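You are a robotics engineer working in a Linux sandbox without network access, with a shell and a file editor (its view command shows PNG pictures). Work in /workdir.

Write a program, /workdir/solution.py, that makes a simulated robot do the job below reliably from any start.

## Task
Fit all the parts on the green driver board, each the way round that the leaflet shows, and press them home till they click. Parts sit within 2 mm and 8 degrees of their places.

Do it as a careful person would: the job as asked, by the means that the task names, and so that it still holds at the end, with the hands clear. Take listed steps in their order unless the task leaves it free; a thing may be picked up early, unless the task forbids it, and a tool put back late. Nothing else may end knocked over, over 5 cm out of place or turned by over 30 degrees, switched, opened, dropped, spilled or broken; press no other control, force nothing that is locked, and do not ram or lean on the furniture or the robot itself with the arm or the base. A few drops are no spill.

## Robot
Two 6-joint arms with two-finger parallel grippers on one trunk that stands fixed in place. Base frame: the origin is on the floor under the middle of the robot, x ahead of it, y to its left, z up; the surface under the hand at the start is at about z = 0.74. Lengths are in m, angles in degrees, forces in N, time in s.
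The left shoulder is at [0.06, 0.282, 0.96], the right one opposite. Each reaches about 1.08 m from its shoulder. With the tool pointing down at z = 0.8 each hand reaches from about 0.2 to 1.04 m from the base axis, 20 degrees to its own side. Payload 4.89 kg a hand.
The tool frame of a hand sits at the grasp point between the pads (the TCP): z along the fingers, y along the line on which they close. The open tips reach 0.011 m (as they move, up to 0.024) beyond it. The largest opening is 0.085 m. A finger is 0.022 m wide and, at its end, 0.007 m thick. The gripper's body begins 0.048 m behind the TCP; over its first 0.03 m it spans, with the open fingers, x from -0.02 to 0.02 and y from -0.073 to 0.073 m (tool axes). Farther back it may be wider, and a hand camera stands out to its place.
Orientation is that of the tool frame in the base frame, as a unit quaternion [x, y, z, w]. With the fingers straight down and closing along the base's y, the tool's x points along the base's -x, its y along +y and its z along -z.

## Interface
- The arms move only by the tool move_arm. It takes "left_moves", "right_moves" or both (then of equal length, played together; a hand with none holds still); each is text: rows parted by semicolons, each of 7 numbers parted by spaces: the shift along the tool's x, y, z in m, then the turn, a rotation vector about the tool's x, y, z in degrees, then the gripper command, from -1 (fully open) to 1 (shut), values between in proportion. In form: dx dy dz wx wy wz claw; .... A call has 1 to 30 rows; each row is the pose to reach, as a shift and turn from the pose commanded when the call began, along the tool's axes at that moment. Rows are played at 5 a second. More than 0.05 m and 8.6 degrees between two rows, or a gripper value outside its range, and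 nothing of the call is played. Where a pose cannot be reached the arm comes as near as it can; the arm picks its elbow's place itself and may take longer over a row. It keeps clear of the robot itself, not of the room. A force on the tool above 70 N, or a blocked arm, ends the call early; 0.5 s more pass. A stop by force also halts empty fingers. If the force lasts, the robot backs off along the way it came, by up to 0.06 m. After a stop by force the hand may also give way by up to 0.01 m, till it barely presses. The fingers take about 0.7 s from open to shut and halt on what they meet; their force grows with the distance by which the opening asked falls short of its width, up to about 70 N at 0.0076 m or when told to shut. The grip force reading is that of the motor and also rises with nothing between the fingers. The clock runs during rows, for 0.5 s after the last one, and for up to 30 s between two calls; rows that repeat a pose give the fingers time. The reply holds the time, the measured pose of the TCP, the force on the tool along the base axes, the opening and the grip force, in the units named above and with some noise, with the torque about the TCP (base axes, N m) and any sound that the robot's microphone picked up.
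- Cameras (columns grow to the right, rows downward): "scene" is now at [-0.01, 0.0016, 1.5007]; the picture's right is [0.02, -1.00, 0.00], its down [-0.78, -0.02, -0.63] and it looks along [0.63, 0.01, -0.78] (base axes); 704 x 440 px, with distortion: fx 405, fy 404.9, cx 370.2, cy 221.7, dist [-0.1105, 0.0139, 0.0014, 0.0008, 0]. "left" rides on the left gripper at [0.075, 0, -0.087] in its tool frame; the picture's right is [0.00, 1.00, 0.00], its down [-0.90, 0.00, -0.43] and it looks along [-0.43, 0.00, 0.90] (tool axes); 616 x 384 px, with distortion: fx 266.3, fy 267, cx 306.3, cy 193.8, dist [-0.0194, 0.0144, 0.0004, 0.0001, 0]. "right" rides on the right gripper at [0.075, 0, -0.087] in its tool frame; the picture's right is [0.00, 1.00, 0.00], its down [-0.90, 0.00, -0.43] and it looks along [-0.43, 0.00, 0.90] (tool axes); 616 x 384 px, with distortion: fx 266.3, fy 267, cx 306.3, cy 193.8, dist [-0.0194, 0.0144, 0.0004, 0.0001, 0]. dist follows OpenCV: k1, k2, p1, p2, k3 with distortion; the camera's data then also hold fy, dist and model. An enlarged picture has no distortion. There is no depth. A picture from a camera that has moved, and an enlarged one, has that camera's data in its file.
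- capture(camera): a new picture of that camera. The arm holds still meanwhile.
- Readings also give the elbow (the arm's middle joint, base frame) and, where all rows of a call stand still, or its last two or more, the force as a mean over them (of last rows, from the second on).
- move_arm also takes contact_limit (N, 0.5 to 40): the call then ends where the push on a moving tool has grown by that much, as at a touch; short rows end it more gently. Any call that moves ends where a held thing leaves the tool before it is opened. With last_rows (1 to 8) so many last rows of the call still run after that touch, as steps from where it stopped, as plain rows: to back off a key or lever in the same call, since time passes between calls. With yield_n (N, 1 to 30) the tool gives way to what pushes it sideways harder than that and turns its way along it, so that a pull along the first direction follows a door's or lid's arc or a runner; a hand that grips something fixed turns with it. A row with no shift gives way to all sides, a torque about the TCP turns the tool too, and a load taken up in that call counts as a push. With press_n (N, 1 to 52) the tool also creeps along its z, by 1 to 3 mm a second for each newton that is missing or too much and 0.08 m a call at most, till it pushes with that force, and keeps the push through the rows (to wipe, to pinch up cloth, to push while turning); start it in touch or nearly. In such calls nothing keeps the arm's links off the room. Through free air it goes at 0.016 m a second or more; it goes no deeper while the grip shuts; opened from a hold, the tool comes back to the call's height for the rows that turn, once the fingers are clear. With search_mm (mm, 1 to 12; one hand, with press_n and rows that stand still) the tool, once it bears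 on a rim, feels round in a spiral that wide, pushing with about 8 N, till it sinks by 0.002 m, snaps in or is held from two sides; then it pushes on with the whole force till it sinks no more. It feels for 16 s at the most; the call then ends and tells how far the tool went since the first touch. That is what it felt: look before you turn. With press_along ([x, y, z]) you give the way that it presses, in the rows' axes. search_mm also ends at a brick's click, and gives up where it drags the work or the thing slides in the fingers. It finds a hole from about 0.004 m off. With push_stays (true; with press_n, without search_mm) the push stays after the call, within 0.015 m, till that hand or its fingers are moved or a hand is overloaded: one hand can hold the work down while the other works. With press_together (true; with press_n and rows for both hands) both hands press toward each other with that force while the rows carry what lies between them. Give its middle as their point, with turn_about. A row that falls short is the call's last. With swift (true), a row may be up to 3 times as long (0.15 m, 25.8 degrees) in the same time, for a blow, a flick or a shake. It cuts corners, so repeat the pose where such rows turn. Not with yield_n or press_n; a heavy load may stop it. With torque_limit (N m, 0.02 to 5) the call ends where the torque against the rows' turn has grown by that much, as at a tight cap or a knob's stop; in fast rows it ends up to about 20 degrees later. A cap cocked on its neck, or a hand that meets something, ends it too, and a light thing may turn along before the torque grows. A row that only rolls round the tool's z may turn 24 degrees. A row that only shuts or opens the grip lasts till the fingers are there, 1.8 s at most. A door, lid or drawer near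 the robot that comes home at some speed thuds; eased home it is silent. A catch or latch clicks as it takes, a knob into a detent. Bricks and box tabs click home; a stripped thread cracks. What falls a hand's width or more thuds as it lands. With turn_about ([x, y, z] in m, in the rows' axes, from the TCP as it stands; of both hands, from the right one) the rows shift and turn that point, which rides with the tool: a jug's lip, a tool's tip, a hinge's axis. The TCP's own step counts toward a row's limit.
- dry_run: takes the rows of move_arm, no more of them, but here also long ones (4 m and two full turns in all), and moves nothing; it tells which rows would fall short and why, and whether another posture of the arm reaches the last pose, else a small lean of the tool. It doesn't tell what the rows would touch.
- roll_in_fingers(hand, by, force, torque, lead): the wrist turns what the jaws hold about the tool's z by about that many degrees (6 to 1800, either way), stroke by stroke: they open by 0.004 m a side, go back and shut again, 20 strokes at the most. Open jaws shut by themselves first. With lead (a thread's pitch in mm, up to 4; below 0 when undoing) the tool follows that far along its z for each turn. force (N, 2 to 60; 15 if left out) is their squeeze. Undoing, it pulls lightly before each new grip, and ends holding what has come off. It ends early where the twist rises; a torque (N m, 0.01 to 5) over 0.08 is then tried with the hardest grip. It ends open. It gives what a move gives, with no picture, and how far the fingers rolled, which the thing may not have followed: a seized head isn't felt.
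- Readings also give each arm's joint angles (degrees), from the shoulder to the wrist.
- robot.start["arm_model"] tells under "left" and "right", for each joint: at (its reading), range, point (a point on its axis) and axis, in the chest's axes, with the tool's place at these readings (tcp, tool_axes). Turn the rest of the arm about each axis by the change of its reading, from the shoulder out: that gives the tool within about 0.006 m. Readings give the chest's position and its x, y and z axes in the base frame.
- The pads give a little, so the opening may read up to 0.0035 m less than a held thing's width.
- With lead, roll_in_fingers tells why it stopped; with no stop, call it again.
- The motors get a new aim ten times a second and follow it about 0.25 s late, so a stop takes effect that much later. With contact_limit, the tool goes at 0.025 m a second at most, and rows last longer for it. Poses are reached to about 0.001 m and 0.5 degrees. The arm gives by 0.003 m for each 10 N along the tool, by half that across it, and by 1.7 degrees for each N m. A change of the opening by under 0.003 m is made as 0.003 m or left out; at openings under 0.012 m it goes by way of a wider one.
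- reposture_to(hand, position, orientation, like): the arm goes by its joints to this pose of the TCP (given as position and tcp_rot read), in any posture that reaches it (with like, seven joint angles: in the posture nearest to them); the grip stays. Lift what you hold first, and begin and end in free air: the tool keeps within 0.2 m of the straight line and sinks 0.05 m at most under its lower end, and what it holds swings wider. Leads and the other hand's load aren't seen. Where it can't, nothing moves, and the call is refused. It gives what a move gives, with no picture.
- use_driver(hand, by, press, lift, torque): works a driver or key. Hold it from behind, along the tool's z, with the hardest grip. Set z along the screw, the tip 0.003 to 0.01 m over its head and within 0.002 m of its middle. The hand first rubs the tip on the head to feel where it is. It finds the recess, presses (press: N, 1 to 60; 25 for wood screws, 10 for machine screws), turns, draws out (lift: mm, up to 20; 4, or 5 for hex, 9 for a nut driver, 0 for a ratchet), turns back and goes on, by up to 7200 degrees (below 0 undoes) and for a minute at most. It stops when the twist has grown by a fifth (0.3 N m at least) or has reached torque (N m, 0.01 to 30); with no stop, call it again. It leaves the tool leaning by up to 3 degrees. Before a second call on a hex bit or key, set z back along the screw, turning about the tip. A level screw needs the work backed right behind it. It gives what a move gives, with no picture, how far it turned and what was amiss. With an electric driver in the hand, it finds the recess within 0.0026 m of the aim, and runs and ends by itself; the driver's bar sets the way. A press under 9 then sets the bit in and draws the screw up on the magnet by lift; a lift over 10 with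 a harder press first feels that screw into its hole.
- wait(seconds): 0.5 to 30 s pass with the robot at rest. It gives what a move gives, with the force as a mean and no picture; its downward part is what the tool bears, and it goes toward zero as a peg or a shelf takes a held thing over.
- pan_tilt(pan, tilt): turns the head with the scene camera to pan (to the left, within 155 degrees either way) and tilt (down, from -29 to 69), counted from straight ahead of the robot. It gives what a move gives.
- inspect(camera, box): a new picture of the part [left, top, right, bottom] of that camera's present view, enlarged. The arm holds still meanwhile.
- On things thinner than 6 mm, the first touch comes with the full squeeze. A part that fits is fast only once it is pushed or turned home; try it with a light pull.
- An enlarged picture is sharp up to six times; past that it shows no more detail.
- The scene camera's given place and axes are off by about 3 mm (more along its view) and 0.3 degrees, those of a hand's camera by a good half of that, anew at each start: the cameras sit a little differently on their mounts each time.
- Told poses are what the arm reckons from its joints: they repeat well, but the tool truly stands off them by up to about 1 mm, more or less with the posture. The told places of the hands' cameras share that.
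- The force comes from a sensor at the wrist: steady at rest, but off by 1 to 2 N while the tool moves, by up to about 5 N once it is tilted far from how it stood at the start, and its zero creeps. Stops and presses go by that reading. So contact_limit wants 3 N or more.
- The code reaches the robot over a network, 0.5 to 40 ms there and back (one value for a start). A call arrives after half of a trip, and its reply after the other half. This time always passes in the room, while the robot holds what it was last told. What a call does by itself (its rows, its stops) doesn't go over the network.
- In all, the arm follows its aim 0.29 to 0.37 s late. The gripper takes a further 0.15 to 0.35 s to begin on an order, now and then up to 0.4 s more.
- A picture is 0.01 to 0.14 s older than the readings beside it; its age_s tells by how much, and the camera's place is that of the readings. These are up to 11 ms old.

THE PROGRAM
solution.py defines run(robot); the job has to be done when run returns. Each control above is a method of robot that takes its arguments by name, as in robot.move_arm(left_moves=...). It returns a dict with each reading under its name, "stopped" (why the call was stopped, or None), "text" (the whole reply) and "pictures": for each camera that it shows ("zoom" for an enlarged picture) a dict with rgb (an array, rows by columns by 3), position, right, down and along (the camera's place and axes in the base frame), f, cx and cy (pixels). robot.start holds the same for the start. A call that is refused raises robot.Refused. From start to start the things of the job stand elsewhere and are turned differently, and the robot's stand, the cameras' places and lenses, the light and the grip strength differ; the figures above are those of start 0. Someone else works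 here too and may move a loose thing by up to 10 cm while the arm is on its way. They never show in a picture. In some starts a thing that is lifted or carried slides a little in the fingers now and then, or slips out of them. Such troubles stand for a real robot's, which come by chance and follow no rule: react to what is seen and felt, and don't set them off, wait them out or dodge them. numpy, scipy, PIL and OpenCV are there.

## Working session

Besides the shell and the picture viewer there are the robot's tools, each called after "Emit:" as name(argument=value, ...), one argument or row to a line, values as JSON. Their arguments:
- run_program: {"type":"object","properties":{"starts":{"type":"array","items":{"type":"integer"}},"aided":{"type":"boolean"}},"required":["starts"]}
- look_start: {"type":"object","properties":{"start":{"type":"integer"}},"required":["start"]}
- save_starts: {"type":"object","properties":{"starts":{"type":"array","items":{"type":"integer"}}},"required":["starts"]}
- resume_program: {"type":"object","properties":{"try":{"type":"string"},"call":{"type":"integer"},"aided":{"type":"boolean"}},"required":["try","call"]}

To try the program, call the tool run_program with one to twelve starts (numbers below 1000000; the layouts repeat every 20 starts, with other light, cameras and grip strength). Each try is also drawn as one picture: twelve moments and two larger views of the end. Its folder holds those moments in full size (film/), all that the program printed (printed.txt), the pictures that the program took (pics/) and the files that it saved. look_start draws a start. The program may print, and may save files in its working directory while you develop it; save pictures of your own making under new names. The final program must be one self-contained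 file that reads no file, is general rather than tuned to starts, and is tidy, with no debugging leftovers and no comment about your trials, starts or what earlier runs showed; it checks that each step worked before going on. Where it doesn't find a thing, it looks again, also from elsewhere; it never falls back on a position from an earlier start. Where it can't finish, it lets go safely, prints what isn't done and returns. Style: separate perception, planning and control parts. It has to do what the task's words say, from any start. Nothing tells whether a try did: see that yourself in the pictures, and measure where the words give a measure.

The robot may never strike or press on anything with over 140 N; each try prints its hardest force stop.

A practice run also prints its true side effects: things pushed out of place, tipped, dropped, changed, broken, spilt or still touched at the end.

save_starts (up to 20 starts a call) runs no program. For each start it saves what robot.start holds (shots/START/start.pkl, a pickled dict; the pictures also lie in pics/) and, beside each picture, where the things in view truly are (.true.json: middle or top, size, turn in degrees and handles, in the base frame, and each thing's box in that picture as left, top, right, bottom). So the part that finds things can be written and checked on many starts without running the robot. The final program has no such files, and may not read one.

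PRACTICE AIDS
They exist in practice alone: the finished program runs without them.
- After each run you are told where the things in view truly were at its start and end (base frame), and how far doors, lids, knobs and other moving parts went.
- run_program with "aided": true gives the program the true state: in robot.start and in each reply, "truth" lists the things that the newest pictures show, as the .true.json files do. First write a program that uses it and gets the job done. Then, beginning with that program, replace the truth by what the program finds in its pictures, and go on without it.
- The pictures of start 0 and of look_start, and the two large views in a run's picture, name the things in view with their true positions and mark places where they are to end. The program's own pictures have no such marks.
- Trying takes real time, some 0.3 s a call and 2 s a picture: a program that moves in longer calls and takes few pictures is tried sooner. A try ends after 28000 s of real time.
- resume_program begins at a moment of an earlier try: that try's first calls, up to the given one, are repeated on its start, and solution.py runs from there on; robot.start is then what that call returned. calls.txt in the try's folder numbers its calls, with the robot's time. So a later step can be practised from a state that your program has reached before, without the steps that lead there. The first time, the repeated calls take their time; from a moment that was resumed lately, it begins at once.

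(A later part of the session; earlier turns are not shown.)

```bash
cd /workdir && ls && ls src dev && wc -l src/* && free -m
```

```text
dev
pics
runs
shots
solution.py
src
src_v1
src_v2
src_v3
start0
tmp
dev:
base0.py
build.py
crop.py
data.py
dbg.py
e1.py
e10.py
e11.py
e12.py
e2.py
e3.py
e4.py
e5.py
ed.py
fitp.py
fz.py
ih.py
ins.py
lg.py
lg.sh
lib.py
mont.py
ortho.py
params.py
sh.py
t1.py
t10.py
t11.py
t12.py
t13.py
t14.py
t15.py
t16.py
t17.py
t18.py
t19.py
t2.py
t20.py
t21.py
t22.py
t23.py
t24.py
t25.py
t26.py
t27.py
t28.py
t29.py
t3.py
t30.py
t31.py
t32.py
t33.py
t34.py
t35.py
t36.py
t4.py
t40.py
t41.py
t42.py
t43.py
t5.py
t6.py
t7.py
t8.py
t9.py
util.py
x0.py
x1.py
x2.py
x4.py

src:
a_geometry.py
b_shapes.py
c_models.py
d_vision.py
e_scene.py
f_planning.py
g_control.py
h_job.py
   98 src/a_geometry.py
   75 src/b_shapes.py
  180 src/c_models.py
  364 src/d_vision.py
  285 src/e_scene.py
  476 src/f_planning.py
  118 src/g_control.py
  382 src/h_job.py
 1978 total
               total        used        free      shared  buff/cache   available
Mem:            3984         345        3225          13         642        3638
Swap:              0           0           0
```

```bash
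cd /workdir && cat src/f_planning.py
```

```text
# ======================================================================================
# Planning
# ======================================================================================

class Chain:
    """An arm's geometry: a turret, two links in an upright plane and an offset wrist."""

    def __init__(self, start, side):
        model = start["arm_model"][side]
        points = np.array(model["point"]) * 1000 + np.array(start["chest position"]) * 1000
        axes = np.array(model["axis"])
        tcp = np.array(model["tcp"]) * 1000 + np.array(start["chest position"]) * 1000

        def across(a, b):
            return np.linalg.norm(np.cross(points[b] - points[a], axes[1]))

        self.base = points[0]
        self.outward = np.sign(self.base[1])
        self.upper_arm, self.forearm = across(1, 3), across(3, 4)
        self.offset = (points[6] - points[0]) @ axes[1]
        self.tool_length = (points[5] - tcp) @ -np.array(model["tool_axes"][2])
        self.wrist_link = abs((points[6] - points[5]) @ axes[5])
        self.roll_limit = model["range"][6][1] - 6

    def wrist(self, places, directions):
        """For tools at places, pointing in directions: the wrist, the plane's normal and the wrist link's way."""
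        wrist = places - self.tool_length * directions
        flat = wrist[..., :2] - self.base[:2]
        distance = np.maximum(np.linalg.norm(flat, axis=-1), abs(self.offset) + 1)
        heading = np.arctan2(flat[..., 1], flat[..., 0]) - np.arcsin(self.offset / distance)
        normal = np.stack([-np.sin(heading), np.cos(heading), 0 * heading], axis=-1)
        link = np.cross(directions, normal)
        return wrist, normal, link / np.linalg.norm(link, axis=-1, keepdims=True)

    def roll(self, poses):
        _, _, link = self.wrist(poses[..., :3, 3], poses[..., :3, 2])
        return np.degrees(np.arctan2((poses[..., :3, 1] * link).sum(-1), -(poses[..., :3, 0] * link).sum(-1)))

    def tool(self, place, direction, roll):
        _, _, link = self.wrist(place, direction)
        return frame(-link, np.cross(link, direction), direction, place) @ turn(Z, roll)

    def survey(self, poses):
        """For each tool pose: how much reach is left (negative if out of bounds), and the wrist's joints."""
        wrist, normal, link = self.wrist(poses[:, :3, 3], poses[:, :3, 2])
        joint = wrist - self.wrist_link * link
        forearm_end = joint - self.offset * normal
        stretch = np.linalg.norm(forearm_end - self.base, axis=1)
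        spare = np.minimum(self.upper_arm + self.forearm - 8 - stretch, stretch - 230)
        allowed = (np.abs(self.roll(poses)) < self.roll_limit) & (np.abs((poses[:, :3, 2] * normal).sum(1)) < 0.93)
        allowed &= (np.minimum(wrist[:, 1] * self.outward, poses[:, 1, 3] * self.outward) > -280) & (wrist[:, 0] > 260)
        return np.where(allowed, spare, -1), np.stack([wrist, joint, forearm_end], axis=1)


def surface_points(solid, spacing):
    low, high = solid.bounds
    grid = np.array(np.meshgrid(*[np.linspace(a, b, int(np.ceil((b - a) / spacing)) + 1) for a, b in zip(low, high)]))
    grid = grid.reshape(3, -1).T
    return grid[(np.isclose(grid, low) | np.isclose(grid, high)).any(1)]


TIGHT, SNUG, ROOMY, WIDE, ARM = range(5)
SIDE_MARGINS = (1.2, 3.5, 6, 12, 62)
TOP_MARGINS = np.array([0.4, 0.4, 2, 3, 62])


@cache
def hand_points(gap):
    """Points on the hand, and for each the margin that it needs."""
    pads, plates, links = np.array(finger_solids(gap)).reshape(3, 2)
    groups = ((pads, 3, TIGHT), (plates, 5, SNUG), (links, 8, ROOMY), (HAND_SOLIDS, 16, WIDE))
    points = [(surface_points(solid, spacing), margin) for solids, spacing, margin in groups for solid in solids]
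    return np.vstack([p for p, _ in points]), np.hstack([np.full(len(p), margin) for p, margin in points])


class Terrain:
    """Height maps of all that stands on the table, each widened by a margin."""
    CORNER, SIZE = np.array([0, -900]), np.array([1400, 1800])

    def __init__(self, mat, board, fitted, things):
        self.mat, self.board, self.table = mat, board, mat[2, 3]
        outlines = [apply(board, solid.corners) for solid in board_shape(fitted, [BASE_PLATE]).solids]
        outlines += [apply(mat, solid.corners) for solid in (MAT, *STANDS, *KEEP_OUT)]
        for thing in things:
            if thing.posed:
                outlines += [apply(thing.pose, solid.corners) for solid in thing.kind.solids]
            else:
                outlines.append(np.vstack([thing.outline + (x, y, 15) for x in (-3, 3) for y in (-3, 3)]))
        self.maps = np.full((len(SIDE_MARGINS), *self.SIZE), self.table, np.float32)
        for points in sorted(outlines, key=lambda points: points[:, 2].max()):
            hull = cv2.convexHull(np.round((points[:, :2] - self.CORNER)[:, ::-1] * 8).astype(np.int32))
            for heights, margin in zip(self.maps, SIDE_MARGINS):
                cv2.fillConvexPoly(heights, hull, points[:, 2].max(), shift=3)
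                cv2.polylines(heights, [hull], True, points[:, 2].max(), round(2 * margin - 0.5), shift=3)

    def height(self, points, margins):
        cells = np.clip(np.rint(points[..., :2] - self.CORNER).astype(np.int32), 0, self.SIZE - 1)
        return self.maps[margins, cells[..., 0], cells[..., 1]]

    def room(self, points, margins):
        """For each set of points, the least height that any has to spare."""
        return (points[..., 2] - self.height(points, margins) - TOP_MARGINS[margins]).min(-1)


def placed(poses, points):
    """The points as each of the poses puts them."""
    return points @ poses[:, :3, :3].transpose(0, 2, 1) + poses[:, None, :3, 3]


def pose_costs(chain, terrain, poses, gap):
    """What speaks against each tool pose; infinite where it is out of reach or touches something."""
    spare, joints = chain.survey(poses)
    costs = np.where((spare > 0) & (terrain.room(joints, ARM) > 0), ramp(spare, 40, 0), np.inf)
    live = np.flatnonzero(costs < np.inf)
    points, margins = hand_points(round(gap))
    for first in range(0, len(live), 200):
        chosen = live[first:first + 200]
        world = placed(poses[chosen], points)
        fingers, body = margins <= SNUG, margins > SNUG
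        room = terrain.room(world[:, body], margins[body])
        touches = (terrain.room(world[:, fingers], margins[fingers]) < 0) | (room < 0)
        cramped = terrain.room(world[:, fingers], margins[fingers] + 1) < -1.7
        costs[chosen] += np.where(touches, np.inf, 0.6 * cramped + 0.6 * ramp(room, 15, 0))
    return costs


FINGER_PLAY = 6   # how much wider than a part the fingers open for it
PROUD = 2         # the fingers need room at a seat only till the part is this near home
LEAST_BITE = 3    # the pads ride over a face that they overlap by less


def overlap(a, b, axes):
    """For each set of points in a, how far it has to move along any of the axes to be clear of the points b."""
    a, b = a @ axes.T, b @ axes.T
    return np.minimum(a.max(1) - b.min(0), b.max(0) - a.min(1)).min(1)


@dataclass
class Grips:
    """Tool poses, in a part's frame, that close on it at one width, with their costs."""
    width: float
    poses: np.ndarray
    costs: np.ndarray
    exact: bool = True  # the pads meet flat faces, so that the part keeps its pose in them


@cache
def grips_of(kind):
    """All grips on a kind's holds."""
    grips = []
    pad = np.array([(x, 0, z) for x in (-11, 11) for z in (-38, 0)])
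    offsets = np.array([(x, 0, z) for x in range(-10, 11, 2) for z in np.append(np.arange(0.5, 7, 0.5), range(7, 17))])
    for hold in kind.holds:
        height = hold.top - hold.bottom
        face = np.array([(x * hold.half_length, 0, z * height / 2) for x in np.linspace(-1, 1, 9) for z in np.linspace(-1, 1, 7)])
        area = 2 * hold.half_length * height
        tip = tip_reach(hold.width)
        centre = shift(*hold.middle, hold.bottom + height / 2) @ turn(Z, hold.heading) @ frame(Y, X, -Z)
        poses, costs = [], []
        for lean in range(-175, 181, 5):
            swing = turn(Y, lean)
            points = apply(inverse(swing), 0.87 * face) - offsets[:, None]
            touching = np.hypot(np.maximum(np.abs(points[..., 0]) - 7, 0), np.maximum(points[..., 2] + 4, 0)) < 4
            cover = touching.mean(1) * area / min(area, 120)
            lever = np.linalg.norm(touching @ face, axis=1) / np.maximum(touching.sum(1), 1)
            bite = overlap(apply(swing, pad + offsets[:, None]), face, np.array([X, Z, swing[:3, 0], swing[:3, 2]]))
            tools = centre @ swing @ np.array([shift(offset - tip * Z) for offset in offsets])
            keep = (cover > 0.25) & (bite > LEAST_BITE) & (placed(tools, pad + tip * Z)[..., 2].min(1) > hold.lowest)
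            cost = 3 * ramp(cover, 1, 0) ** 2 + 2 * ramp(bite, 6, 2) ** 2 + 0.09 * lever
            cost += 0.03 * np.abs(offsets[:, 0]) + 0.02 * offsets[:, 2] + (hold.cost or 0.3 * (hold is not kind.holds[0]))
            poses += [tools[keep], tools[keep] @ turn(Z, 180)]
            costs += [cost[keep]] * 2
        grips.append(Grips(hold.width, np.vstack(poses), np.hstack(costs)))
    return grips


def pinches_of(kind, pose):
    """Grips from above that close on a lying part at any heading.  They only serve to move it into the open."""
    points = apply(pose, kind.shape.points)
    low, high = points[:, 2].min(), points[:, 2].max()
    pinches = []
    for heading in range(0, 180, 15):
        level = shift(apply(pose, kind.shape.middle)[:2], 0) @ turn(Z, heading)
        span = apply(inverse(level), points)[:, 1]
        width = np.ptp(span) + 1
        top = min(points[np.abs(span - end) < 1, 2].max() for end in (span.min(), span.max()))
        tools, costs = [], []
        for height, along, lean in itertools.product(np.arange(low + 0.6, top - LEAST_BITE), (-5, 0, 5), (-25, 0, 25)):
            lowest = level @ shift(along, span.min() + width / 2, height) @ turn(Y, 180 + lean)
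            tools += [lowest @ shift(7 * np.sign(lean), 0, -tip_reach(width) - 4 * np.sin(np.radians(abs(lean))))
                      @ turn(Z, flip) for flip in (0, 180)]
            costs += [2 * ramp(top - height, 7, 2) ** 2 + ramp(height, low, high) + abs(along) / 10 + width / 20] * 2
        if tools:
            pinches.append(Grips(width, inverse(pose) @ np.array(tools), np.array(costs), exact=False))
    return pinches


@cache
def tip_points(gap):
    """A few points on the fingertips, for a first sifting of grips."""
    tip = tip_reach(gap)
    return np.array([(x, side * (gap / 2 + y), tip - z) for side in (-1, 1) for y in (0, 6.6)
                     for x, z in ((-11, 0), (-4, 0), (4, 0), (11, 0), (-11, 7), (11, 7), (-11, 14), (11, 14))])


def lean_of(tools):
    return np.degrees(np.arccos(np.clip(-tools[..., 2, 2], -1, 1)))


def tips_clear(terrain, tools, width):
    """Which tool poses are not too flat and have room for the fingertips, open or shut."""
    clear = lean_of(tools) < 66
    for gap in (round(width), round(width) + FINGER_PLAY):
        clear[clear] = terrain.room(placed(tools[clear], tip_points(gap)), TIGHT) > 0
    return clear


@dataclass
class Move:
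    """Take a part with one arm, or push it if the width is 0, and bring it to a target pose."""
    side: str
    width: float
    exact: bool
    grip: np.ndarray
    target: np.ndarray
    cost: float
    seats: bool = False


def best_move(chains, terrain, pose, all_grips, goals, shunned, max_lean=66):
    """The cheapest way to bring a part to one of the goals, or None.  Grips like the shunned moves' cost more.

    Each goal is (cost, target poses); its targets differ only in ways that leave the fingertips
    the same room, so the first of them stands for all in sifting the grips.
    """
    best = None
    for grips in all_grips:
        gap = grips.width + FINGER_PLAY
        takeable = tips_clear(terrain, pose @ grips.poses, grips.width)
        poses, grip_costs = grips.poses[takeable], grips.costs[takeable].copy()
        for move in shunned:
            grip_costs += 0.5 * (move.width == grips.width) + (np.abs(poses - move.grip)[:, :3, :3].max((1, 2)) < 0.2)
        for goal_cost, targets in (goal for goal in goals if len(goal[1])):
            tools = targets[0] @ poses
            chosen = np.flatnonzero(tips_clear(terrain, tools, grips.width) & (lean_of(tools) <= max_lean))
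            costs = goal_cost + grip_costs[chosen] + sum((lean_of(end @ poses[chosen]) / 70) ** 2 for end in (pose, targets[0]))
            _, ways = np.unique(np.round(poses[chosen, :3, :3].reshape(-1, 9), 2), axis=0, return_inverse=True)
            few = [i for way in np.unique(ways) for i in sorted(np.flatnonzero(ways == way), key=costs.__getitem__)[:4]]
            chosen, costs = poses[chosen[few]], costs[few]
            for side, chain in chains.items():
                totals = costs + pose_costs(chain, terrain, pose @ chosen, gap)
                totals += 0.4 * ramp(-chain.outward * pose[1, 3], -100, 300)
                for i in np.argsort(totals)[:16]:
                    if totals[i] >= (best.cost if best else np.inf):
                        break
                    tools = targets @ chosen[i]
                    effort = np.linalg.norm(targets[:, :2, 3] - pose[:2, 3], axis=1) / 1000
                    effort += np.abs(chain.roll(tools) - chain.roll(pose @ chosen[i])) / 1000
                    ends = totals[i] + effort + pose_costs(chain, terrain, tools, gap)
                    if ends.min() < (best.cost if best else np.inf):
                        best = Move(side, grips.width, grips.exact, chosen[i], targets[ends.argmin()], ends.min())
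    return best


def free_places(terrain, rows=(-215, -265), height=0):
    """Places with nothing near them and room for a hand; unless told otherwise, on the bare table before the mat."""
    places = apply(terrain.mat, [(x, y, height) for y in rows for x in range(-280, 281, 70)])
    places = places[places[:, 0] > 370]
    rings = np.array([(r * np.cos(a), r * np.sin(a), 0) for r in (0, 0.53, 1) for a in np.arange(12) * np.pi / 6])
    near, round_about = (terrain.height(places[:, None] + radius * rings, WIDE).max(1) for radius in (38, 100))
    return places[(near < terrain.table + height + 1) & (round_about < terrain.table + 70)]


def rests(kind, up, places, headings=range(0, 360, 30)):
    """Poses in which a part rests on each of the places with one of its directions up."""
    attitudes = [turn(Z, heading) @ align(up, Z) for heading in headings]
    lowest = kind.shape.undersides(attitudes[0])[:, 2].min()
    return np.reshape([shift(place[:2] - apply(attitude, kind.shape.middle)[:2], place[2] - lowest) @ attitude
                       for place in places for attitude in attitudes], (-1, 4, 4))


def side_ups(kind):
    """The directions that can be up while a part lies on a side."""
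    ups = [apply(same, unit(side)) for side in kind.sides for same in kind.symmetries[:1 if kind is KNOB else None]]
    return np.unique(np.round(ups, 3), axis=0)


def at_rest(kind, pose):
    """The pose in which a part that is let go comes to stand, or to lie on its back or a side."""
    up = min([Z, unit(kind.back), *side_ups(kind)], key=lambda up: angle_between(up, pose[2, :3]))
    points = kind.shape.undersides(pose)
    low = points[:, 2].min()
    flat = about(points[points[:, 2] < low + 0.5].mean(0), align(pose[:3, :3] @ up, Z)) @ pose
    return shift(0, 0, low - kind.shape.undersides(flat)[:, 2].min()) @ flat


def overhanging_rests(kind, up, side, terrain):
    """Poses in which a part lies on the mat with one of its sides out over the front edge."""
    half = abs((kind.shape.high - kind.shape.middle) @ side)
    places = free_places(terrain, [MAT.bounds[0, 1] + max(half - 9, 0.35 * half, 3.5)], MAT_TOP)
    (x, y, _), (to_x, to_y) = apply(align(up, Z), side), -terrain.mat[:2, 1]
    return rests(kind, up, places, [np.degrees(np.arctan2(to_y, to_x) - np.arctan2(y, x))])


def pushes_of(chains, terrain, kind, pose):
    """Moves that slide a lying part a little way with the shut fingers, the cheapest first."""
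    points = kind.shape.undersides(pose)
    middle = np.append(apply(pose, kind.shape.middle)[:2], points[:, 2].min())
    moves = []
    for heading in range(0, 360, 30):
        ahead = shift(middle) @ turn(Z, heading)
        rear = apply(inverse(ahead), points)[:, 0].min()
        tools = np.array([ahead @ shift(rear - 14, 0, 0.6 + 11 * np.sin(np.radians(abs(lean)))) @ turn(Z, roll)
                          @ turn(Y, 180 + lean) @ shift(0, 0, -tip_reach(0))
                          for roll in range(0, 360, 90) for lean in (-30, -15, 0, 15, 30)])
        grips = [Grips(0, inverse(pose) @ tools, np.zeros(len(tools)), exact=False)]
        for distance in (40, 70, 140, 240):
            way = np.array([shift(step * ahead[:3, 0]) @ pose for step in range(10, distance + 1, 5)])
            if terrain.room(placed(way, kind.shape.corners), TIGHT).min() > -2.5:
                moves.append(best_move(chains, terrain, pose, grips, [(distance / 100, way[-1:])], ()))
    return sorted(filter(None, moves), key=lambda move: move.cost)


def plan_move(chains, terrain, kind, pose, seat, shunned):
    """The next move that brings a part nearer to its seat, or None.

    A part goes straight to its seat if it can.  Else it is stood up on the table, or laid on a side from
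    which it can be stood up; a part on its back may go to the mat's edge first, for a deeper grip.
    Failing all that, it is lifted or pushed into the open.
    """
    places, up, grips = free_places(terrain), pose[2, :3], grips_of(kind)
    ways_round = kind.symmetries[::3 if kind is KNOB else 1]
    seated = [(0, (terrain.board @ shift(PROUD * Z) @ seat.pose @ same)[None]) for same in ways_round]
    standing = [(min(abs(lean) / 12, 1), rests(kind, apply(turn(Y, lean), Z), places)) for lean in kind.spare_lean]
    lying = [(fall / 30, rests(kind, apply(turn(np.cross(Z, side), fall), side), places))
             for side in side_ups(kind) for fall in kind.spare_fall]

    def via(start, all_grips, goals, shun, goes_on):
        """The cheapest move to a goal from which the part can go on."""
        for _ in range(12):
            move = best_move(chains, terrain, start, all_grips, goals, shun)
            if move is None or goes_on(at_rest(kind, move.target)):
                return move
            goals = [(cost, poses[np.abs(poses - move.target)[:, :3, :3].max((1, 2)) > 0.1]) for cost, poses in goals]
        return None

    def to_seat(start, shun=()):
        move = best_move(chains, terrain, start, grips, seated, shun, 2 if kind.spare_lean else 55)
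        return move and replace(move, seats=True)

    def advance(start, shun=()):
        return to_seat(start, shun) or via(start, grips, standing, shun, to_seat)

    def onward(start, shun=()):
        return advance(start, shun) or via(start, grips, lying, shun, advance)

    def cost_from(start):
        move = onward(start)
        return move.cost if move else np.inf

    def lift_out(start, shun=()):
        any_grips, in_the_open = grips + pinches_of(kind, start), [(0, rests(kind, start[2, :3], places))]
        return via(start, any_grips, in_the_open, shun, onward) or best_move(
            chains, terrain, start, any_grips, in_the_open, shun)

    def push_out():
        pushes = pushes_of(chains, terrain, kind, pose)
        useful = (push for push in pushes if onward(push.target) or lift_out(push.target))
        return next(useful, pushes[len(shunned) % len(pushes)] if pushes else None)

    move = onward(pose, shunned)
    at_edge = abs(apply(inverse(terrain.mat) @ pose, kind.shape.middle)[1] - MAT.bounds[0, 1]) < 18
    if up[2] < -0.8 and (move is None or (move.cost > 4 and not at_edge)):
        overhanging = [(0, overhanging_rests(kind, up, side, terrain)) for side in (X, -X, Y, -Y)]
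        to_beat = cost_from(pose) - 0.4
        move = via(pose, grips, overhanging, shunned, lambda start: cost_from(start) < to_beat) or move
    return move or lift_out(pose, shunned) or push_out()


def plan_put_down(chains, terrain, kind, move, tool, held):
    """A move that puts a held part on the table as it is, or None."""
    pose = tool @ held
    grips = [Grips(move.width, inverse(held)[None], np.zeros(1), exact=False)]
    goals = [(0, rests(kind, pose[2, :3], free_places(terrain)))]
    return best_move({move.side: chains[move.side]}, terrain, pose, grips, goals, ())


def plan_press(chains, terrain, seat, side):
    """An arm, that side's if it can, and the pose of its shut fingertips on a part that is home; or None."""
    crown = terrain.board @ seat.pose @ shift(seat.kind.crown)
    tools = np.array([crown @ turn(Z, heading) @ frame(-X, Y, -Z) @ shift(0, 0, -tip_reach(0)) for heading in range(0, 360, 90)])
    options = [(cost + abs(chain.roll(tool)) / 500 + 2 * (name != side), name, tool) for name, chain in chains.items()
               for cost, tool in zip(pose_costs(chain, terrain, shift(0.7 * Z) @ tools, 0), tools)]
    cost, side, tool = min(options, key=lambda option: option[0])
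    return (side, tool) if cost < np.inf else None


def askew(kind, pose, other):
    """The angle between two poses of a part, short of the turns that leave it the same."""
    return min(np.linalg.norm(turn_between(pose @ same, other)) for same in kind.symmetries)


def sits_in(board, seat, pose):
    """Whether a part is in the mouth of its socket, so that a push from above should take it home."""
    home = board @ seat.pose
    x, y, z = (inverse(home) @ pose)[:3, 3]
    return np.hypot(x, y) < 2.5 and z < seat.kind.entry + 1.5 and askew(seat.kind, home, pose) < 12


def made_in_vain(history, kind, pose):
    """Of some (pose, move) pairs, the moves that began with a part lying just as it does now."""
    return [replace(move, grip=inverse(pose) @ before @ move.grip) for before, move in history
            if np.linalg.norm(apply(before - pose, kind.shape.middle)) < 12 and askew(kind, before, pose) < 25]


def way_out(tool):
    """The steepest direction in which the pads slide along what they are round."""
    return unit(Z - tool[2, 1] * tool[:3, 1])


PART_HEIGHT = 29  # a part that has been put down unseen stands no higher over the table
VIEWING_GAP = 50


def straight(start, end, step=45, swing=8):
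    """Poses along the straight way between two poses."""
    count = max(np.linalg.norm(end[:3, 3] - start[:3, 3]) / step, np.linalg.norm(turn_between(start, end)) / swing)
    count = max(1, int(np.ceil(count)))
    return [blend(start, end, (i + 1) / count) for i in range(count)]


def route(chain, terrain, start, end, gap, load=None):
    """Poses that lead from one tool pose to another, as low as the terrain allows."""
    shares = np.linspace(0, 1, 61)[:, None]
    places = start[:3, 3] + shares * (end[:3, 3] - start[:3, 3])
    directions = start[:3, 2] + shares * (end[:3, 2] - start[:3, 2])
    rolls = chain.roll(start) + shares[:, 0] * (chain.roll(end) - chain.roll(start))
    poses = np.array([chain.tool(place, unit(way), roll) for place, way, roll in zip(places, directions, rolls)])
    points, _ = hand_points(round(gap))
    points = points[::3] if load is None else np.vstack([points[::3], load])
    world = placed(poses, points)
    room = np.min([terrain.room(world, WIDE), terrain.room(chain.survey(poses)[1], ARM),
                   world[..., 2].min(1) - terrain.table - PART_HEIGHT], axis=0)
    needed = poses[:, 2, 3] + 6 - room
    poses[:, 2, 3] = np.maximum(poses[:, 2, 3], needed.max())
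    rows = straight(start, poses[0]) if poses[0, 2, 3] > start[2, 3] + 1 else []
    rows += rows[-1:]
    last = poses[0]
    for pose, following in zip(poses[1:], poses[2:]):
        if np.linalg.norm(following[:3, 3] - last[:3, 3]) > 46 or np.linalg.norm(turn_between(last, following)) > 8.3:
            rows += straight(last, pose, 48, 8.4)
            last = pose
    rows += straight(last, poses[-1], 48, 8.4)
    if poses[-1, 2, 3] > end[2, 3] + 1:
        rows += [poses[-1]] + straight(poses[-1], end)
    return rows + [end]


def viewpoints(chains, mounts, terrain, point):
    """An arm and two tool poses, a quarter turn apart, from which its camera has a clear view of a point."""
    options = []
    for side, chain in chains.items():
        for height in (75, 110, 160):
            tools = np.array([shift(point + height * Z) @ turn(Z, heading) @ frame(-X, Y, -Z) @ shift(10, 0, 0)
                              for heading in range(0, 360, 15)])
            cameras = (tools @ mounts[side])[:, :3, 3]
            sight = point + 4 * Z + (cameras - point)[:, None] * np.linspace(0.1, 0.9, 20)[:, None]
            costs = pose_costs(chain, terrain, tools, VIEWING_GAP) + 2 * (terrain.room(sight, ROOMY) < 0)
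            rolls = chain.roll(tools)
            costs += np.abs(rolls) / 400 + height / 100 + 0.4 * ramp(-chain.outward * point[1], -100, 300)
            options += [(costs[i] + costs[i - 6], side, tools[i], tools[i - 6]) for i in range(24)
                        if abs(rolls[i] - rolls[i - 6]) < 180]
    cost, side, *tools = min(options, key=lambda option: option[0])
    return (side, tools) if cost < np.inf else None
```

```bash
cd /workdir && cat src/h_job.py src/g_control.py
```

```text
# ======================================================================================
# The job
# ======================================================================================

PARKING = {"left": upright_tool(370, 500, 1100), "right": upright_tool(370, -370, 1100)}
FINGER_BOXES = ((130, 215, 250, 290), (365, 215, 485, 290))  # where a camera sees its open fingertips
CLEAR_BOX = (143, 20, 473, 226)                              # where it sees past them
SURVEY_SHIFTS = ((0, 0, 0), (-50, 30, 40), (10, 110, 20), (-30, -110, 20))
MOVES_PER_PART = 14


class Job:
    """What is known of the table, and the steps of the work."""

    def __init__(self, robot):
        self.arms = {side: Arm(robot, side) for side in ("left", "right")}
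        self.chains = {side: Chain(robot.start, side) for side in self.arms}
        self.mat = self.board = None
        self.things = []  # the loose things, those last handled first
        self.fitted = []
        self.out = set(self.arms)

    # ---- Getting about

    def terrain(self, without=None, filled=()):
        things = [thing for thing in self.things if thing is not without]
        return Terrain(self.mat, self.board, [*self.fitted, *filled], things)

    def travel(self, arm, pose, load=None):
        """Move a hand over everything to a pose.  Returns whether it got there."""
        def miss():
            return np.linalg.norm(arm.pose[:3, 3] - pose[:3, 3])

        stopped = arm.play(route(self.chains[arm.side], self.terrain(), arm.pose, pose, max(arm.gap, arm.opening), load))
        if not stopped and miss() > 2:
            stopped = arm.go(pose)
        return not stopped and miss() < 3

    def park(self, side):
        if side in self.out:
            self.travel(self.arms[side], PARKING[side])
            self.out.remove(side)

    def use(self, side):
        """An arm, with the other one out of its way."""
        for other in self.out - {side}:
            self.park(other)
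        self.out.add(side)
        return self.arms[side]

    # ---- Getting ready

    def set_up(self):
        """Find the board and the loose things, and gauge both arms.  Returns whether the board was found."""
        for x in (600, 720, 480):
            views = {}
            for side, arm in self.arms.items():
                arm.go(upright_tool(x, 150 * self.chains[side].outward, 1120))
                views[side] = arm.enlarge((0, 0, *arm.lens[2]))
            board = find_board(list(views.values()))
            if board is not None:
                break
        else:
            return False
        for side, arm in self.arms.items():
            arm.white = white_balance(views[side], board)
        self.mat = self.board = levelled(board, TABLE_HEIGHT)
        self.survey()
        tables = [self.gauge(side) for side in ("right", "left")]
        self.mat = self.board = levelled(self.board, np.mean(tables))
        return True

    def gauge(self, side):
        """Find how a camera truly sits on its hand.  Returns the table's height by touch."""
        arm, chain = self.use(side), self.chains[side]
        places = free_places(self.terrain())
        places = sorted(places, key=lambda place: np.linalg.norm(place[:2] - (400, 100 * chain.outward)))
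        fixes = []
        for place in places[:3] or [self.board[:3, 3] - 220 * X]:
            self.travel(arm, upright_tool(*place + 45 * Z))
            views = [arm.enlarge(box, ()) for box in FINGER_BOXES]
            fixes.append((*find_camera_fix(views, arm.pose), arm.pose, views))
            if fixes[-1][0] > 0.6:
                break
        _, fix, tool, finger_views = max(fixes, key=lambda fix: fix[0])

        arm.set_opening(0)
        arm.lower(upright_tool(*arm.pose[:2, 3], self.board[2, 3] + tip_reach(0) - 8))
        table = arm.pose[2, 3] - tip_reach(0)
        arm.rise(20)
        table = table if abs(table - TABLE_HEIGHT) < 6 else TABLE_HEIGHT

        arm.opening = 85
        centre, views = apply(self.board, SOCKET_TOP * Z), []
        for roll in (-120, 0, 120):
            self.travel(arm, chain.tool(centre + 95 * Z, -Z, roll) @ shift(-15, 0, 0))
            views.append(arm.look(centre, 230))
        arm.camera_fix, board = calibrate(fix, tool, finger_views, levelled(self.board, table), views)
        self.mat = self.board = levelled(board, table)
        return table

    # ---- Finding things

    def backdrop(self):
        stands = [stand.moved(inverse(self.board) @ self.mat) for stand in STANDS]
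        return board_shape(self.fitted, [BASE_PLATE, *stands]), self.board

    def on_board(self, thing):
        return np.all(np.abs(apply(inverse(self.board), thing.middle)[:2]) < BASE_PLATE.bounds[1, :2] + 8)

    def survey(self, offset=(0, 0, 0)):
        """Look the table over from above.  Things that have not moved keep what is known of them."""
        views = []
        for ahead in (30, -195):
            for side in sorted(self.arms, key=lambda side: side not in self.out):
                arm = self.arms[side]
                arm.opening = 85
                self.out.add(side)
                self.travel(arm, upright_tool(*self.mat[:3, 3] + offset + (ahead, 175 * self.chains[side].outward, 290)))
                views.append(arm.enlarge(CLEAR_BOX))
        known = [thing for thing in self.things if thing.posed]
        strays = [thing for thing in known if self.on_board(thing)]
        found = [next((old for old in known if old.distance(new) < 7), new) for new in find_things(views, self.mat, self.board)
                 if all(new.distance(stray) > 18 for stray in strays)]
        self.things = list(dict.fromkeys(strays + found))

    def look_for(self, kind, offset=(0, 0, 0)):
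        """Look the table over, and the board for a part of a kind that may have fallen on it."""
        self.survey(offset)
        arm = self.use("left" if self.board[1, 3] + offset[1] > 0 else "right")
        self.travel(arm, upright_tool(*self.board[:3, 3] + (15, offset[1] / 4, 185)))
        for stray in find_strays(arm.enlarge(CLEAR_BOX, backdrop=self.backdrop()), self.board, kind.colour)[:4]:
            if all(stray.distance(thing) > 14 for thing in self.things):
                self.things.insert(0, stray)
                if self.examine(stray) and stray.kind is kind:
                    return

    def look_for_board(self, arm):
        """Find the board anew from high above, for it may have been moved."""
        for offset in SURVEY_SHIFTS:
            self.travel(arm, upright_tool(*self.mat[:3, 3] + offset + (-60, 0, 330)))
            board = find_board([arm.enlarge((0, 0, *arm.lens[2]))], self.fitted)
            if board is not None:
                self.board = levelled(board, self.mat[2, 3])
                return

    def examine(self, thing, kinds=None):
        """Look at a thing closely from two sides.  It is forgotten if it is no loose part."""
        middle = thing.middle
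        plan = viewpoints(self.chains, {side: arm.mount for side, arm in self.arms.items()}, self.terrain(), middle)
        if plan:
            arm, chain = self.use(plan[0]), self.chains[plan[0]]
            arm.opening = VIEWING_GAP
            views = []
            for tool in sorted(plan[1], key=lambda tool: abs(chain.roll(tool) - chain.roll(arm.pose))):
                self.travel(arm, tool)
                views.append(arm.look(middle, 1.6 * max(thing.length, 20) + 40, backdrop=self.backdrop()))
            kinds = kinds or [kind for kind in KINDS if kind.colour == thing.colour and thing.kind in (None, kind)]
            kind, pose, quality = recognise(kinds, views, middle, self.mat)
            part = Thing.part(kind, settled(kind, pose, self.mat))
            others = [other.middle for other in self.things if other.posed and other is not thing]
            others += [apply(self.board @ seat.pose, seat.kind.shape.middle) for seat in self.fitted]
            if quality > kind.least_fit and all(np.linalg.norm(part.middle - other) > 7 for other in others):
                thing.become(kind, part.pose)
                return True
        self.things.remove(thing)
        return False

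    def find(self, kind, passed):
        """A loose part of a kind, with its pose and those of its neighbours known; None if none is seen."""
        length = np.linalg.norm((kind.shape.high - kind.shape.low)[:2])
        for offset in (None, *SURVEY_SHIFTS):
            if offset:
                self.look_for(kind, offset)
            any_colour = offset is SURVEY_SHIFTS[-1]
            candidates = [thing for thing in self.things if thing not in passed and thing.kind in (None, kind)
                          and (any_colour or thing.colour == kind.colour)]
            candidates.sort(key=lambda thing: -2 if self.on_board(thing) else -1 if thing.kind else abs(thing.length - length))
            for thing in candidates:
                if (thing.posed or self.examine(thing, KINDS if any_colour else None)) and thing.kind is kind:
                    for other in list(self.things):
                        if not other.posed and other.distance(thing) < 22 + other.length:
                            self.examine(other)
                    return thing
                if offset is None and thing not in self.things:  # It is gone from where it was seen: look afresh.
                    break
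            if passed:
                break
        return None

    # ---- Handling parts

    def take(self, thing, move):
        """Grip a part.  Returns its pose in the tool's frame, or None."""
        kind, arm = thing.kind, self.use(move.side)
        arm.opening = move.width + FINGER_PLAY
        way = way_out(thing.pose @ move.grip)
        if not self.travel(arm, shift(28 * way) @ thing.pose @ move.grip):
            return None
        pose = confirm(kind, thing.pose, arm.look(thing.middle, 30 + 2 * kind.shape.radius))
        if pose is None:
            self.things.remove(thing)
            self.look_for(kind)
            return None

        tool = pose @ move.grip
        tips = apply(tool, tip_points(round(arm.opening)))
        feel = 1.5 if (tips[:, 2] - floor_at(self.mat, tips)).min() < 1.6 else 0  # For a thin part, feel for the floor.
        if arm.lower(shift(-feel * way) @ tool, way) < feel + 2:
            held = inverse(move.grip)
            held[[0, 2], 3] = (inverse(arm.pose) @ pose)[[0, 2], 3]
            arm.set_opening(0)
            if arm.holds(move):
                self.things.remove(thing)
                return held
            arm.set_opening(move.width + FINGER_PLAY)
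        arm.rise(30, way)
        thing.pose = None
        return None

    def push(self, thing, move):
        """Slide a part along with the shut fingers."""
        arm, tool = self.use(move.side), thing.pose @ move.grip
        arm.opening = 0
        if self.travel(arm, shift(28 * Z) @ tool):
            if arm.lower(shift(-1.5 * Z) @ tool) < 3.5:
                start = shift(0.5 * Z) @ arm.pose
                end = move.target @ inverse(thing.pose) @ start
                arm.play([start] + straight(start, end, 4), contact_limit=8)
                thing.become(thing.kind, shift((arm.pose - start)[:2, 3], 0) @ thing.pose)
            arm.rise(30)
        thing.pose = None

    def carry(self, arm, kind, move, held, height):
        """Bring a held part to a height over its target.  Returns its pose in the hand as seen there, or None."""
        tool = shift(height * Z) @ move.target @ inverse(held)
        arrived = self.travel(arm, shift(18 * Z) @ tool, apply(held, kind.shape.corners))
        if arrived and not arm.play(straight(arm.pose, tool, 5) + [tool], contact_limit=10):
            return self.see_held(arm, kind, held) if move.exact else held
        if arm.gap < 3:
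            self.look_for(kind)
        else:
            self.put_down(arm, kind, move, held)
        return None

    def see_held(self, arm, kind, held):
        view = arm.look(apply(arm.pose @ held, kind.shape.middle), 4 * kind.shape.radius, ())
        seen, quality = find_in_hand(kind, held, arm.pose, view)
        return seen if quality > 0.2 else held

    def let_go(self, arm, kind, held):
        """Open the fingers and draw them off.  Returns the part as it was left."""
        thing = Thing.part(kind, arm.pose @ held)
        arm.set_opening(max(arm.gap, 6) + FINGER_PLAY)
        arm.rise(26, way_out(arm.pose))
        self.things.insert(0, thing)
        return thing

    def set_down(self, arm, kind, move, held):
        """Rest a held part on the table or the mat."""
        held = self.carry(arm, kind, move, held, 12)
        if held is None:
            return
        short = arm.lower(shift(-4 * Z) @ move.target @ inverse(held)) - 4
        thing = self.let_go(arm, kind, held)
        sure = move.exact and abs(short) < 2.5 and thing.pose[2, 2] > 0.99
        thing.become(kind, settled(kind, at_rest(kind, thing.pose), self.mat))
        if not sure:
            thing.pose = None

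    def put_down(self, arm, kind, move, held):
        """Be rid of a held part: on a free place if one can be reached, else on whatever is under it."""
        arm.rise(15)
        aside = plan_put_down(self.chains, self.terrain(), kind, move, arm.pose, held)
        if aside:
            self.travel(arm, shift(30 * Z) @ aside.target @ inverse(held), apply(held, kind.shape.corners))
        drop = apply(arm.pose @ held, kind.shape.corners)[:, 2].min() - self.board[2, 3] + 3
        arm.lower(shift(-drop * Z) @ arm.pose)
        self.things.remove(self.let_go(arm, kind, held))
        self.look_for(kind)

    def insert(self, arm, seat, move, held):
        """Bring a held part into its socket and push it.  Returns whether it clicked home."""
        kind = seat.kind
        way_round = inverse(self.board @ shift(PROUD * Z) @ seat.pose) @ move.target
        held = self.carry(arm, kind, move, held, kind.entry + 4)
        if held is None:
            return False
        for attempt in range(3):
            if attempt:
                arm.rise(6)
                held = self.see_held(arm, kind, held)
            covers = arm.fingers() + [apply(arm.pose @ held, kind.shape.points)]
            view = arm.look(apply(self.board, seat.pose[:3, 3]), 130, covers)
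            board, quality = refine_board(self.board, self.fitted, view)
            if quality < 0.25:
                self.look_for_board(arm)
                break
            self.board = levelled(board, self.mat[2, 3])
            tool = self.board @ seat.pose @ way_round @ inverse(held)
            arm.clicked = False
            if arm.lower(tool, force=5) < kind.entry + 2.5 and arm.gap > 3:
                if attempt and not arm.clicked:
                    arm.feel_round(2 + attempt)
                arm.press(tool[2, 3] - 3)
            if arm.clicked or arm.gap < 3 or arm.pose[2, 3] - tool[2, 3] < kind.entry - 2:
                thing = self.let_go(arm, kind, held)
                self.things.remove(thing)
                return arm.clicked or self.press_home(seat, arm.side)
        self.put_down(arm, kind, move, held)
        return False

    def press_home(self, seat, side):
        """Press a part that sits in its socket with the shut fingertips, till it clicks.  Returns whether it is home."""
        plan = plan_press(self.chains, self.terrain(filled=[seat]), seat, side)
        home = False
        if plan:
            arm, tool = self.use(plan[0]), plan[1]
            arm.rise(10)
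            arm.opening, arm.clicked = 0, False
            if self.travel(arm, shift((seat.kind.entry + 16) * Z) @ tool):
                if -1.5 < arm.lower(shift(-2 * Z) @ tool, force=4) - 2 < seat.kind.entry + 1:
                    arm.press(tool[2, 3] - 3)
                    home = arm.clicked or abs(arm.pose[2, 3] - tool[2, 3]) < 1
                arm.rise(20)
        if not home:
            self.look_for(seat.kind)
        return home

    def fit(self, seat):
        """Fit a part at a seat, by as many moves as it takes.  Returns whether it is home."""
        kind, history, passed, pressed = seat.kind, [], [], False
        for _ in range(MOVES_PER_PART):
            thing = self.find(kind, passed)
            if thing is None:
                return False
            if not pressed and sits_in(self.board, seat, thing.pose):
                pressed = True
                self.things.remove(thing)
                if self.press_home(seat, min(self.out)):
                    return True
                continue
            shunned = made_in_vain(history, kind, thing.pose)
            move = plan_move(self.chains, self.terrain(thing), kind, thing.pose, seat, shunned)
            if move is None:
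                passed.append(thing)
                continue
            history.append((thing.pose, move))
            if move.width == 0:
                self.push(thing, move)
            elif (held := self.take(thing, move)) is None:
                continue
            elif not move.seats:
                self.set_down(self.arms[move.side], kind, move, held)
            elif self.insert(self.arms[move.side], seat, move, held):
                return True
        return False

    def work(self):
        """Fit the parts in the leaflet's order, and go back to any that failed."""
        for second_round in (False, True):
            for seat in SEATS:
                if seat not in self.fitted:
                    if second_round:
                        self.things = []
                        self.look_for(seat.kind)
                    if self.fit(seat):
                        self.fitted.append(seat)
        for side in self.arms:
            self.park(side)


def run(robot):
    job = Job(robot)
    if not job.set_up():
        print("Not done: the driver board was not found.")
        return
    job.work()
    missing = [f"{seat.kind.name} ({seat.label})" for seat in SEATS if seat not in job.fitted]
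    print("Not done: " + ", ".join(missing) + "." if missing else "All the parts are home.")


# ======================================================================================
# Control
# ======================================================================================

def camera_pose(picture):
    pose = frame(picture["right"], picture["down"], picture["along"], np.array(picture["position"]) * 1000)
    pose[:3, :3] = Rotation.from_matrix(pose[:3, :3]).as_matrix()
    return pose


def upright_tool(x, y, z):
    return frame(-X, Y, -Z, (x, y, z))


GIVE = np.array([0.15, 0.15, 0.3])  # mm by which an arm gives for each newton, along the tool's axes
# Steps of a push, in N, each with a wiggle in mm that frees pins which have wedged in a socket's mouth.
PRESSES = ((10, 0), (20, 0), (29, 0), (38, 0), (44, 1.5), (50, 0), (54, 1.5), (54, 2))


class Arm:
    """One arm with its gripper and its camera."""

    def __init__(self, robot, side):
        self.robot, self.side = robot, side
        self.camera_fix, self.white = np.eye(4), np.ones(3, np.float32)
        self.opening, self.clicked = 85, False
        self.read(robot.start)
        picture = robot.start["pictures"][side]
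        self.mount = inverse(self.pose) @ camera_pose(picture)
        self.lens = picture["f"], np.array([picture["cx"], picture["cy"]]), np.array(picture["rgb"].shape[1::-1])

    def read(self, reply):
        self.pose = shift(np.array(reply[f"{self.side}_position"]) * 1000)
        self.pose[:3, :3] = Rotation.from_quat(reply[f"{self.side}_tcp_rot"]).as_matrix()
        self.gap = reply[f"{self.side}_finger_gap"] * 1000
        self.force = np.array(reply[f"{self.side}_wrist_force"])
        self.clicked |= any(sound in str(reply.get("heard")) for sound in ("snap", "click"))

    def play(self, poses, **options):
        """Go through the poses, one a row.  Returns why the arm stopped early, or None."""
        claw = np.clip(1 - self.opening / 42.5, -1, 1)
        for first in range(0, len(poses), 30):
            start = poses[first - 1] if first else self.pose
            rows = [(*(inverse(start) @ pose)[:3, 3] / 1000, *turn_between(start, pose), claw)
                    for pose in poses[first:first + 30]]
            text = "; ".join(" ".join(f"{value:.5f}" for value in row) for row in rows)
            try:
                reply = self.robot.move_arm(**{f"{self.side}_moves": text}, **options)
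            except self.robot.Refused as refusal:
                return str(refusal) or "refused"
            self.read(reply)
            if reply["stopped"]:
                return reply["stopped"]
        return None

    def go(self, pose):
        return self.play(straight(self.pose, pose) + [pose])

    def rise(self, height, way=Z):
        return self.go(shift(height * way) @ self.pose)

    def lower(self, pose, way=Z, force=3):
        """Line up over a pose and go down to it gently.  Returns how far short of it something stopped the hand."""
        def height():
            return (self.pose[:3, 3] - pose[:3, 3]) @ way

        top, near = (shift(distance * way) @ pose for distance in (height(), min(height(), 7)))
        self.play(straight(self.pose, top, 5, 3) + [top] + straight(top, near, 5) + straight(near, pose, 1.5) + [pose],
                  contact_limit=force)
        return height()

    def bear(self, force, wiggle=0):
        """Move the arm's aim by as much as should bring the force on the tool to this one, and wiggle it sideways."""
        axes = self.pose[:3, :3]
        aim = shift(axes @ (GIVE * (axes.T @ (self.force - force)))) @ self.pose
        return self.play([aim] + ([shift(wiggle * way) @ aim for way in (-X, X, Y, -Y, 0 * X)] if wiggle else []))

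    def press(self, lowest):
        """Push straight down, harder and harder, till there is a click or the tool is at a height.  Then ease off."""
        rest = self.force
        for force, wiggle in PRESSES:
            if self.clicked or self.pose[2, 3] < lowest or self.bear(rest + force * Z, wiggle):
                break
        for _ in range(3):
            if np.linalg.norm(self.force - rest) > 4:
                self.bear(rest + Z)

    def feel_round(self, width):
        """Press lightly and feel in a spiral for an opening."""
        self.play([self.pose] * 8, press_n=10, press_along=list(self.pose[:3, :3].T @ -Z), search_mm=width)

    def set_opening(self, opening):
        self.opening = opening
        self.play([self.pose])

    def holds(self, move):
        """Whether the fingers are shut on something as wide as a move expects."""
        return (move.width - 1.1 if move.exact else 3) < self.gap < move.width + 1.6

    def fingers(self):
        return [apply(self.pose, solid.corners) for solid in finger_solids(self.gap)]

    def look(self, point, width, covers=None, backdrop=None):
        """An enlarged picture round a point, that many mm wide there."""
        f, centre, size = self.lens
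        local = apply(inverse(self.pose @ self.mount), point)
        half = np.clip(width / 2 * f / local[2], 52, size[0] / 2) * size / size[0]
        middle = np.clip(centre + f * local[:2] / local[2], half, size - half)
        return self.enlarge(np.hstack([middle - half, middle + half]), covers, backdrop)

    def enlarge(self, box, covers=None, backdrop=None):
        """A picture of a box of the camera's view.  Unless told otherwise, the fingers count as covering it."""
        picture = self.robot.inspect(camera=self.side, box=[int(round(edge)) for edge in box])["pictures"]["zoom"]
        rgb = cv2.GaussianBlur(picture["rgb"].astype(np.float32) * self.white, (0, 0), 0.7)
        return Layer(rgb, self.pose @ self.mount @ self.camera_fix, picture["f"], (picture["cx"], picture["cy"]),
                     self.fingers() if covers is None else covers, backdrop)
```

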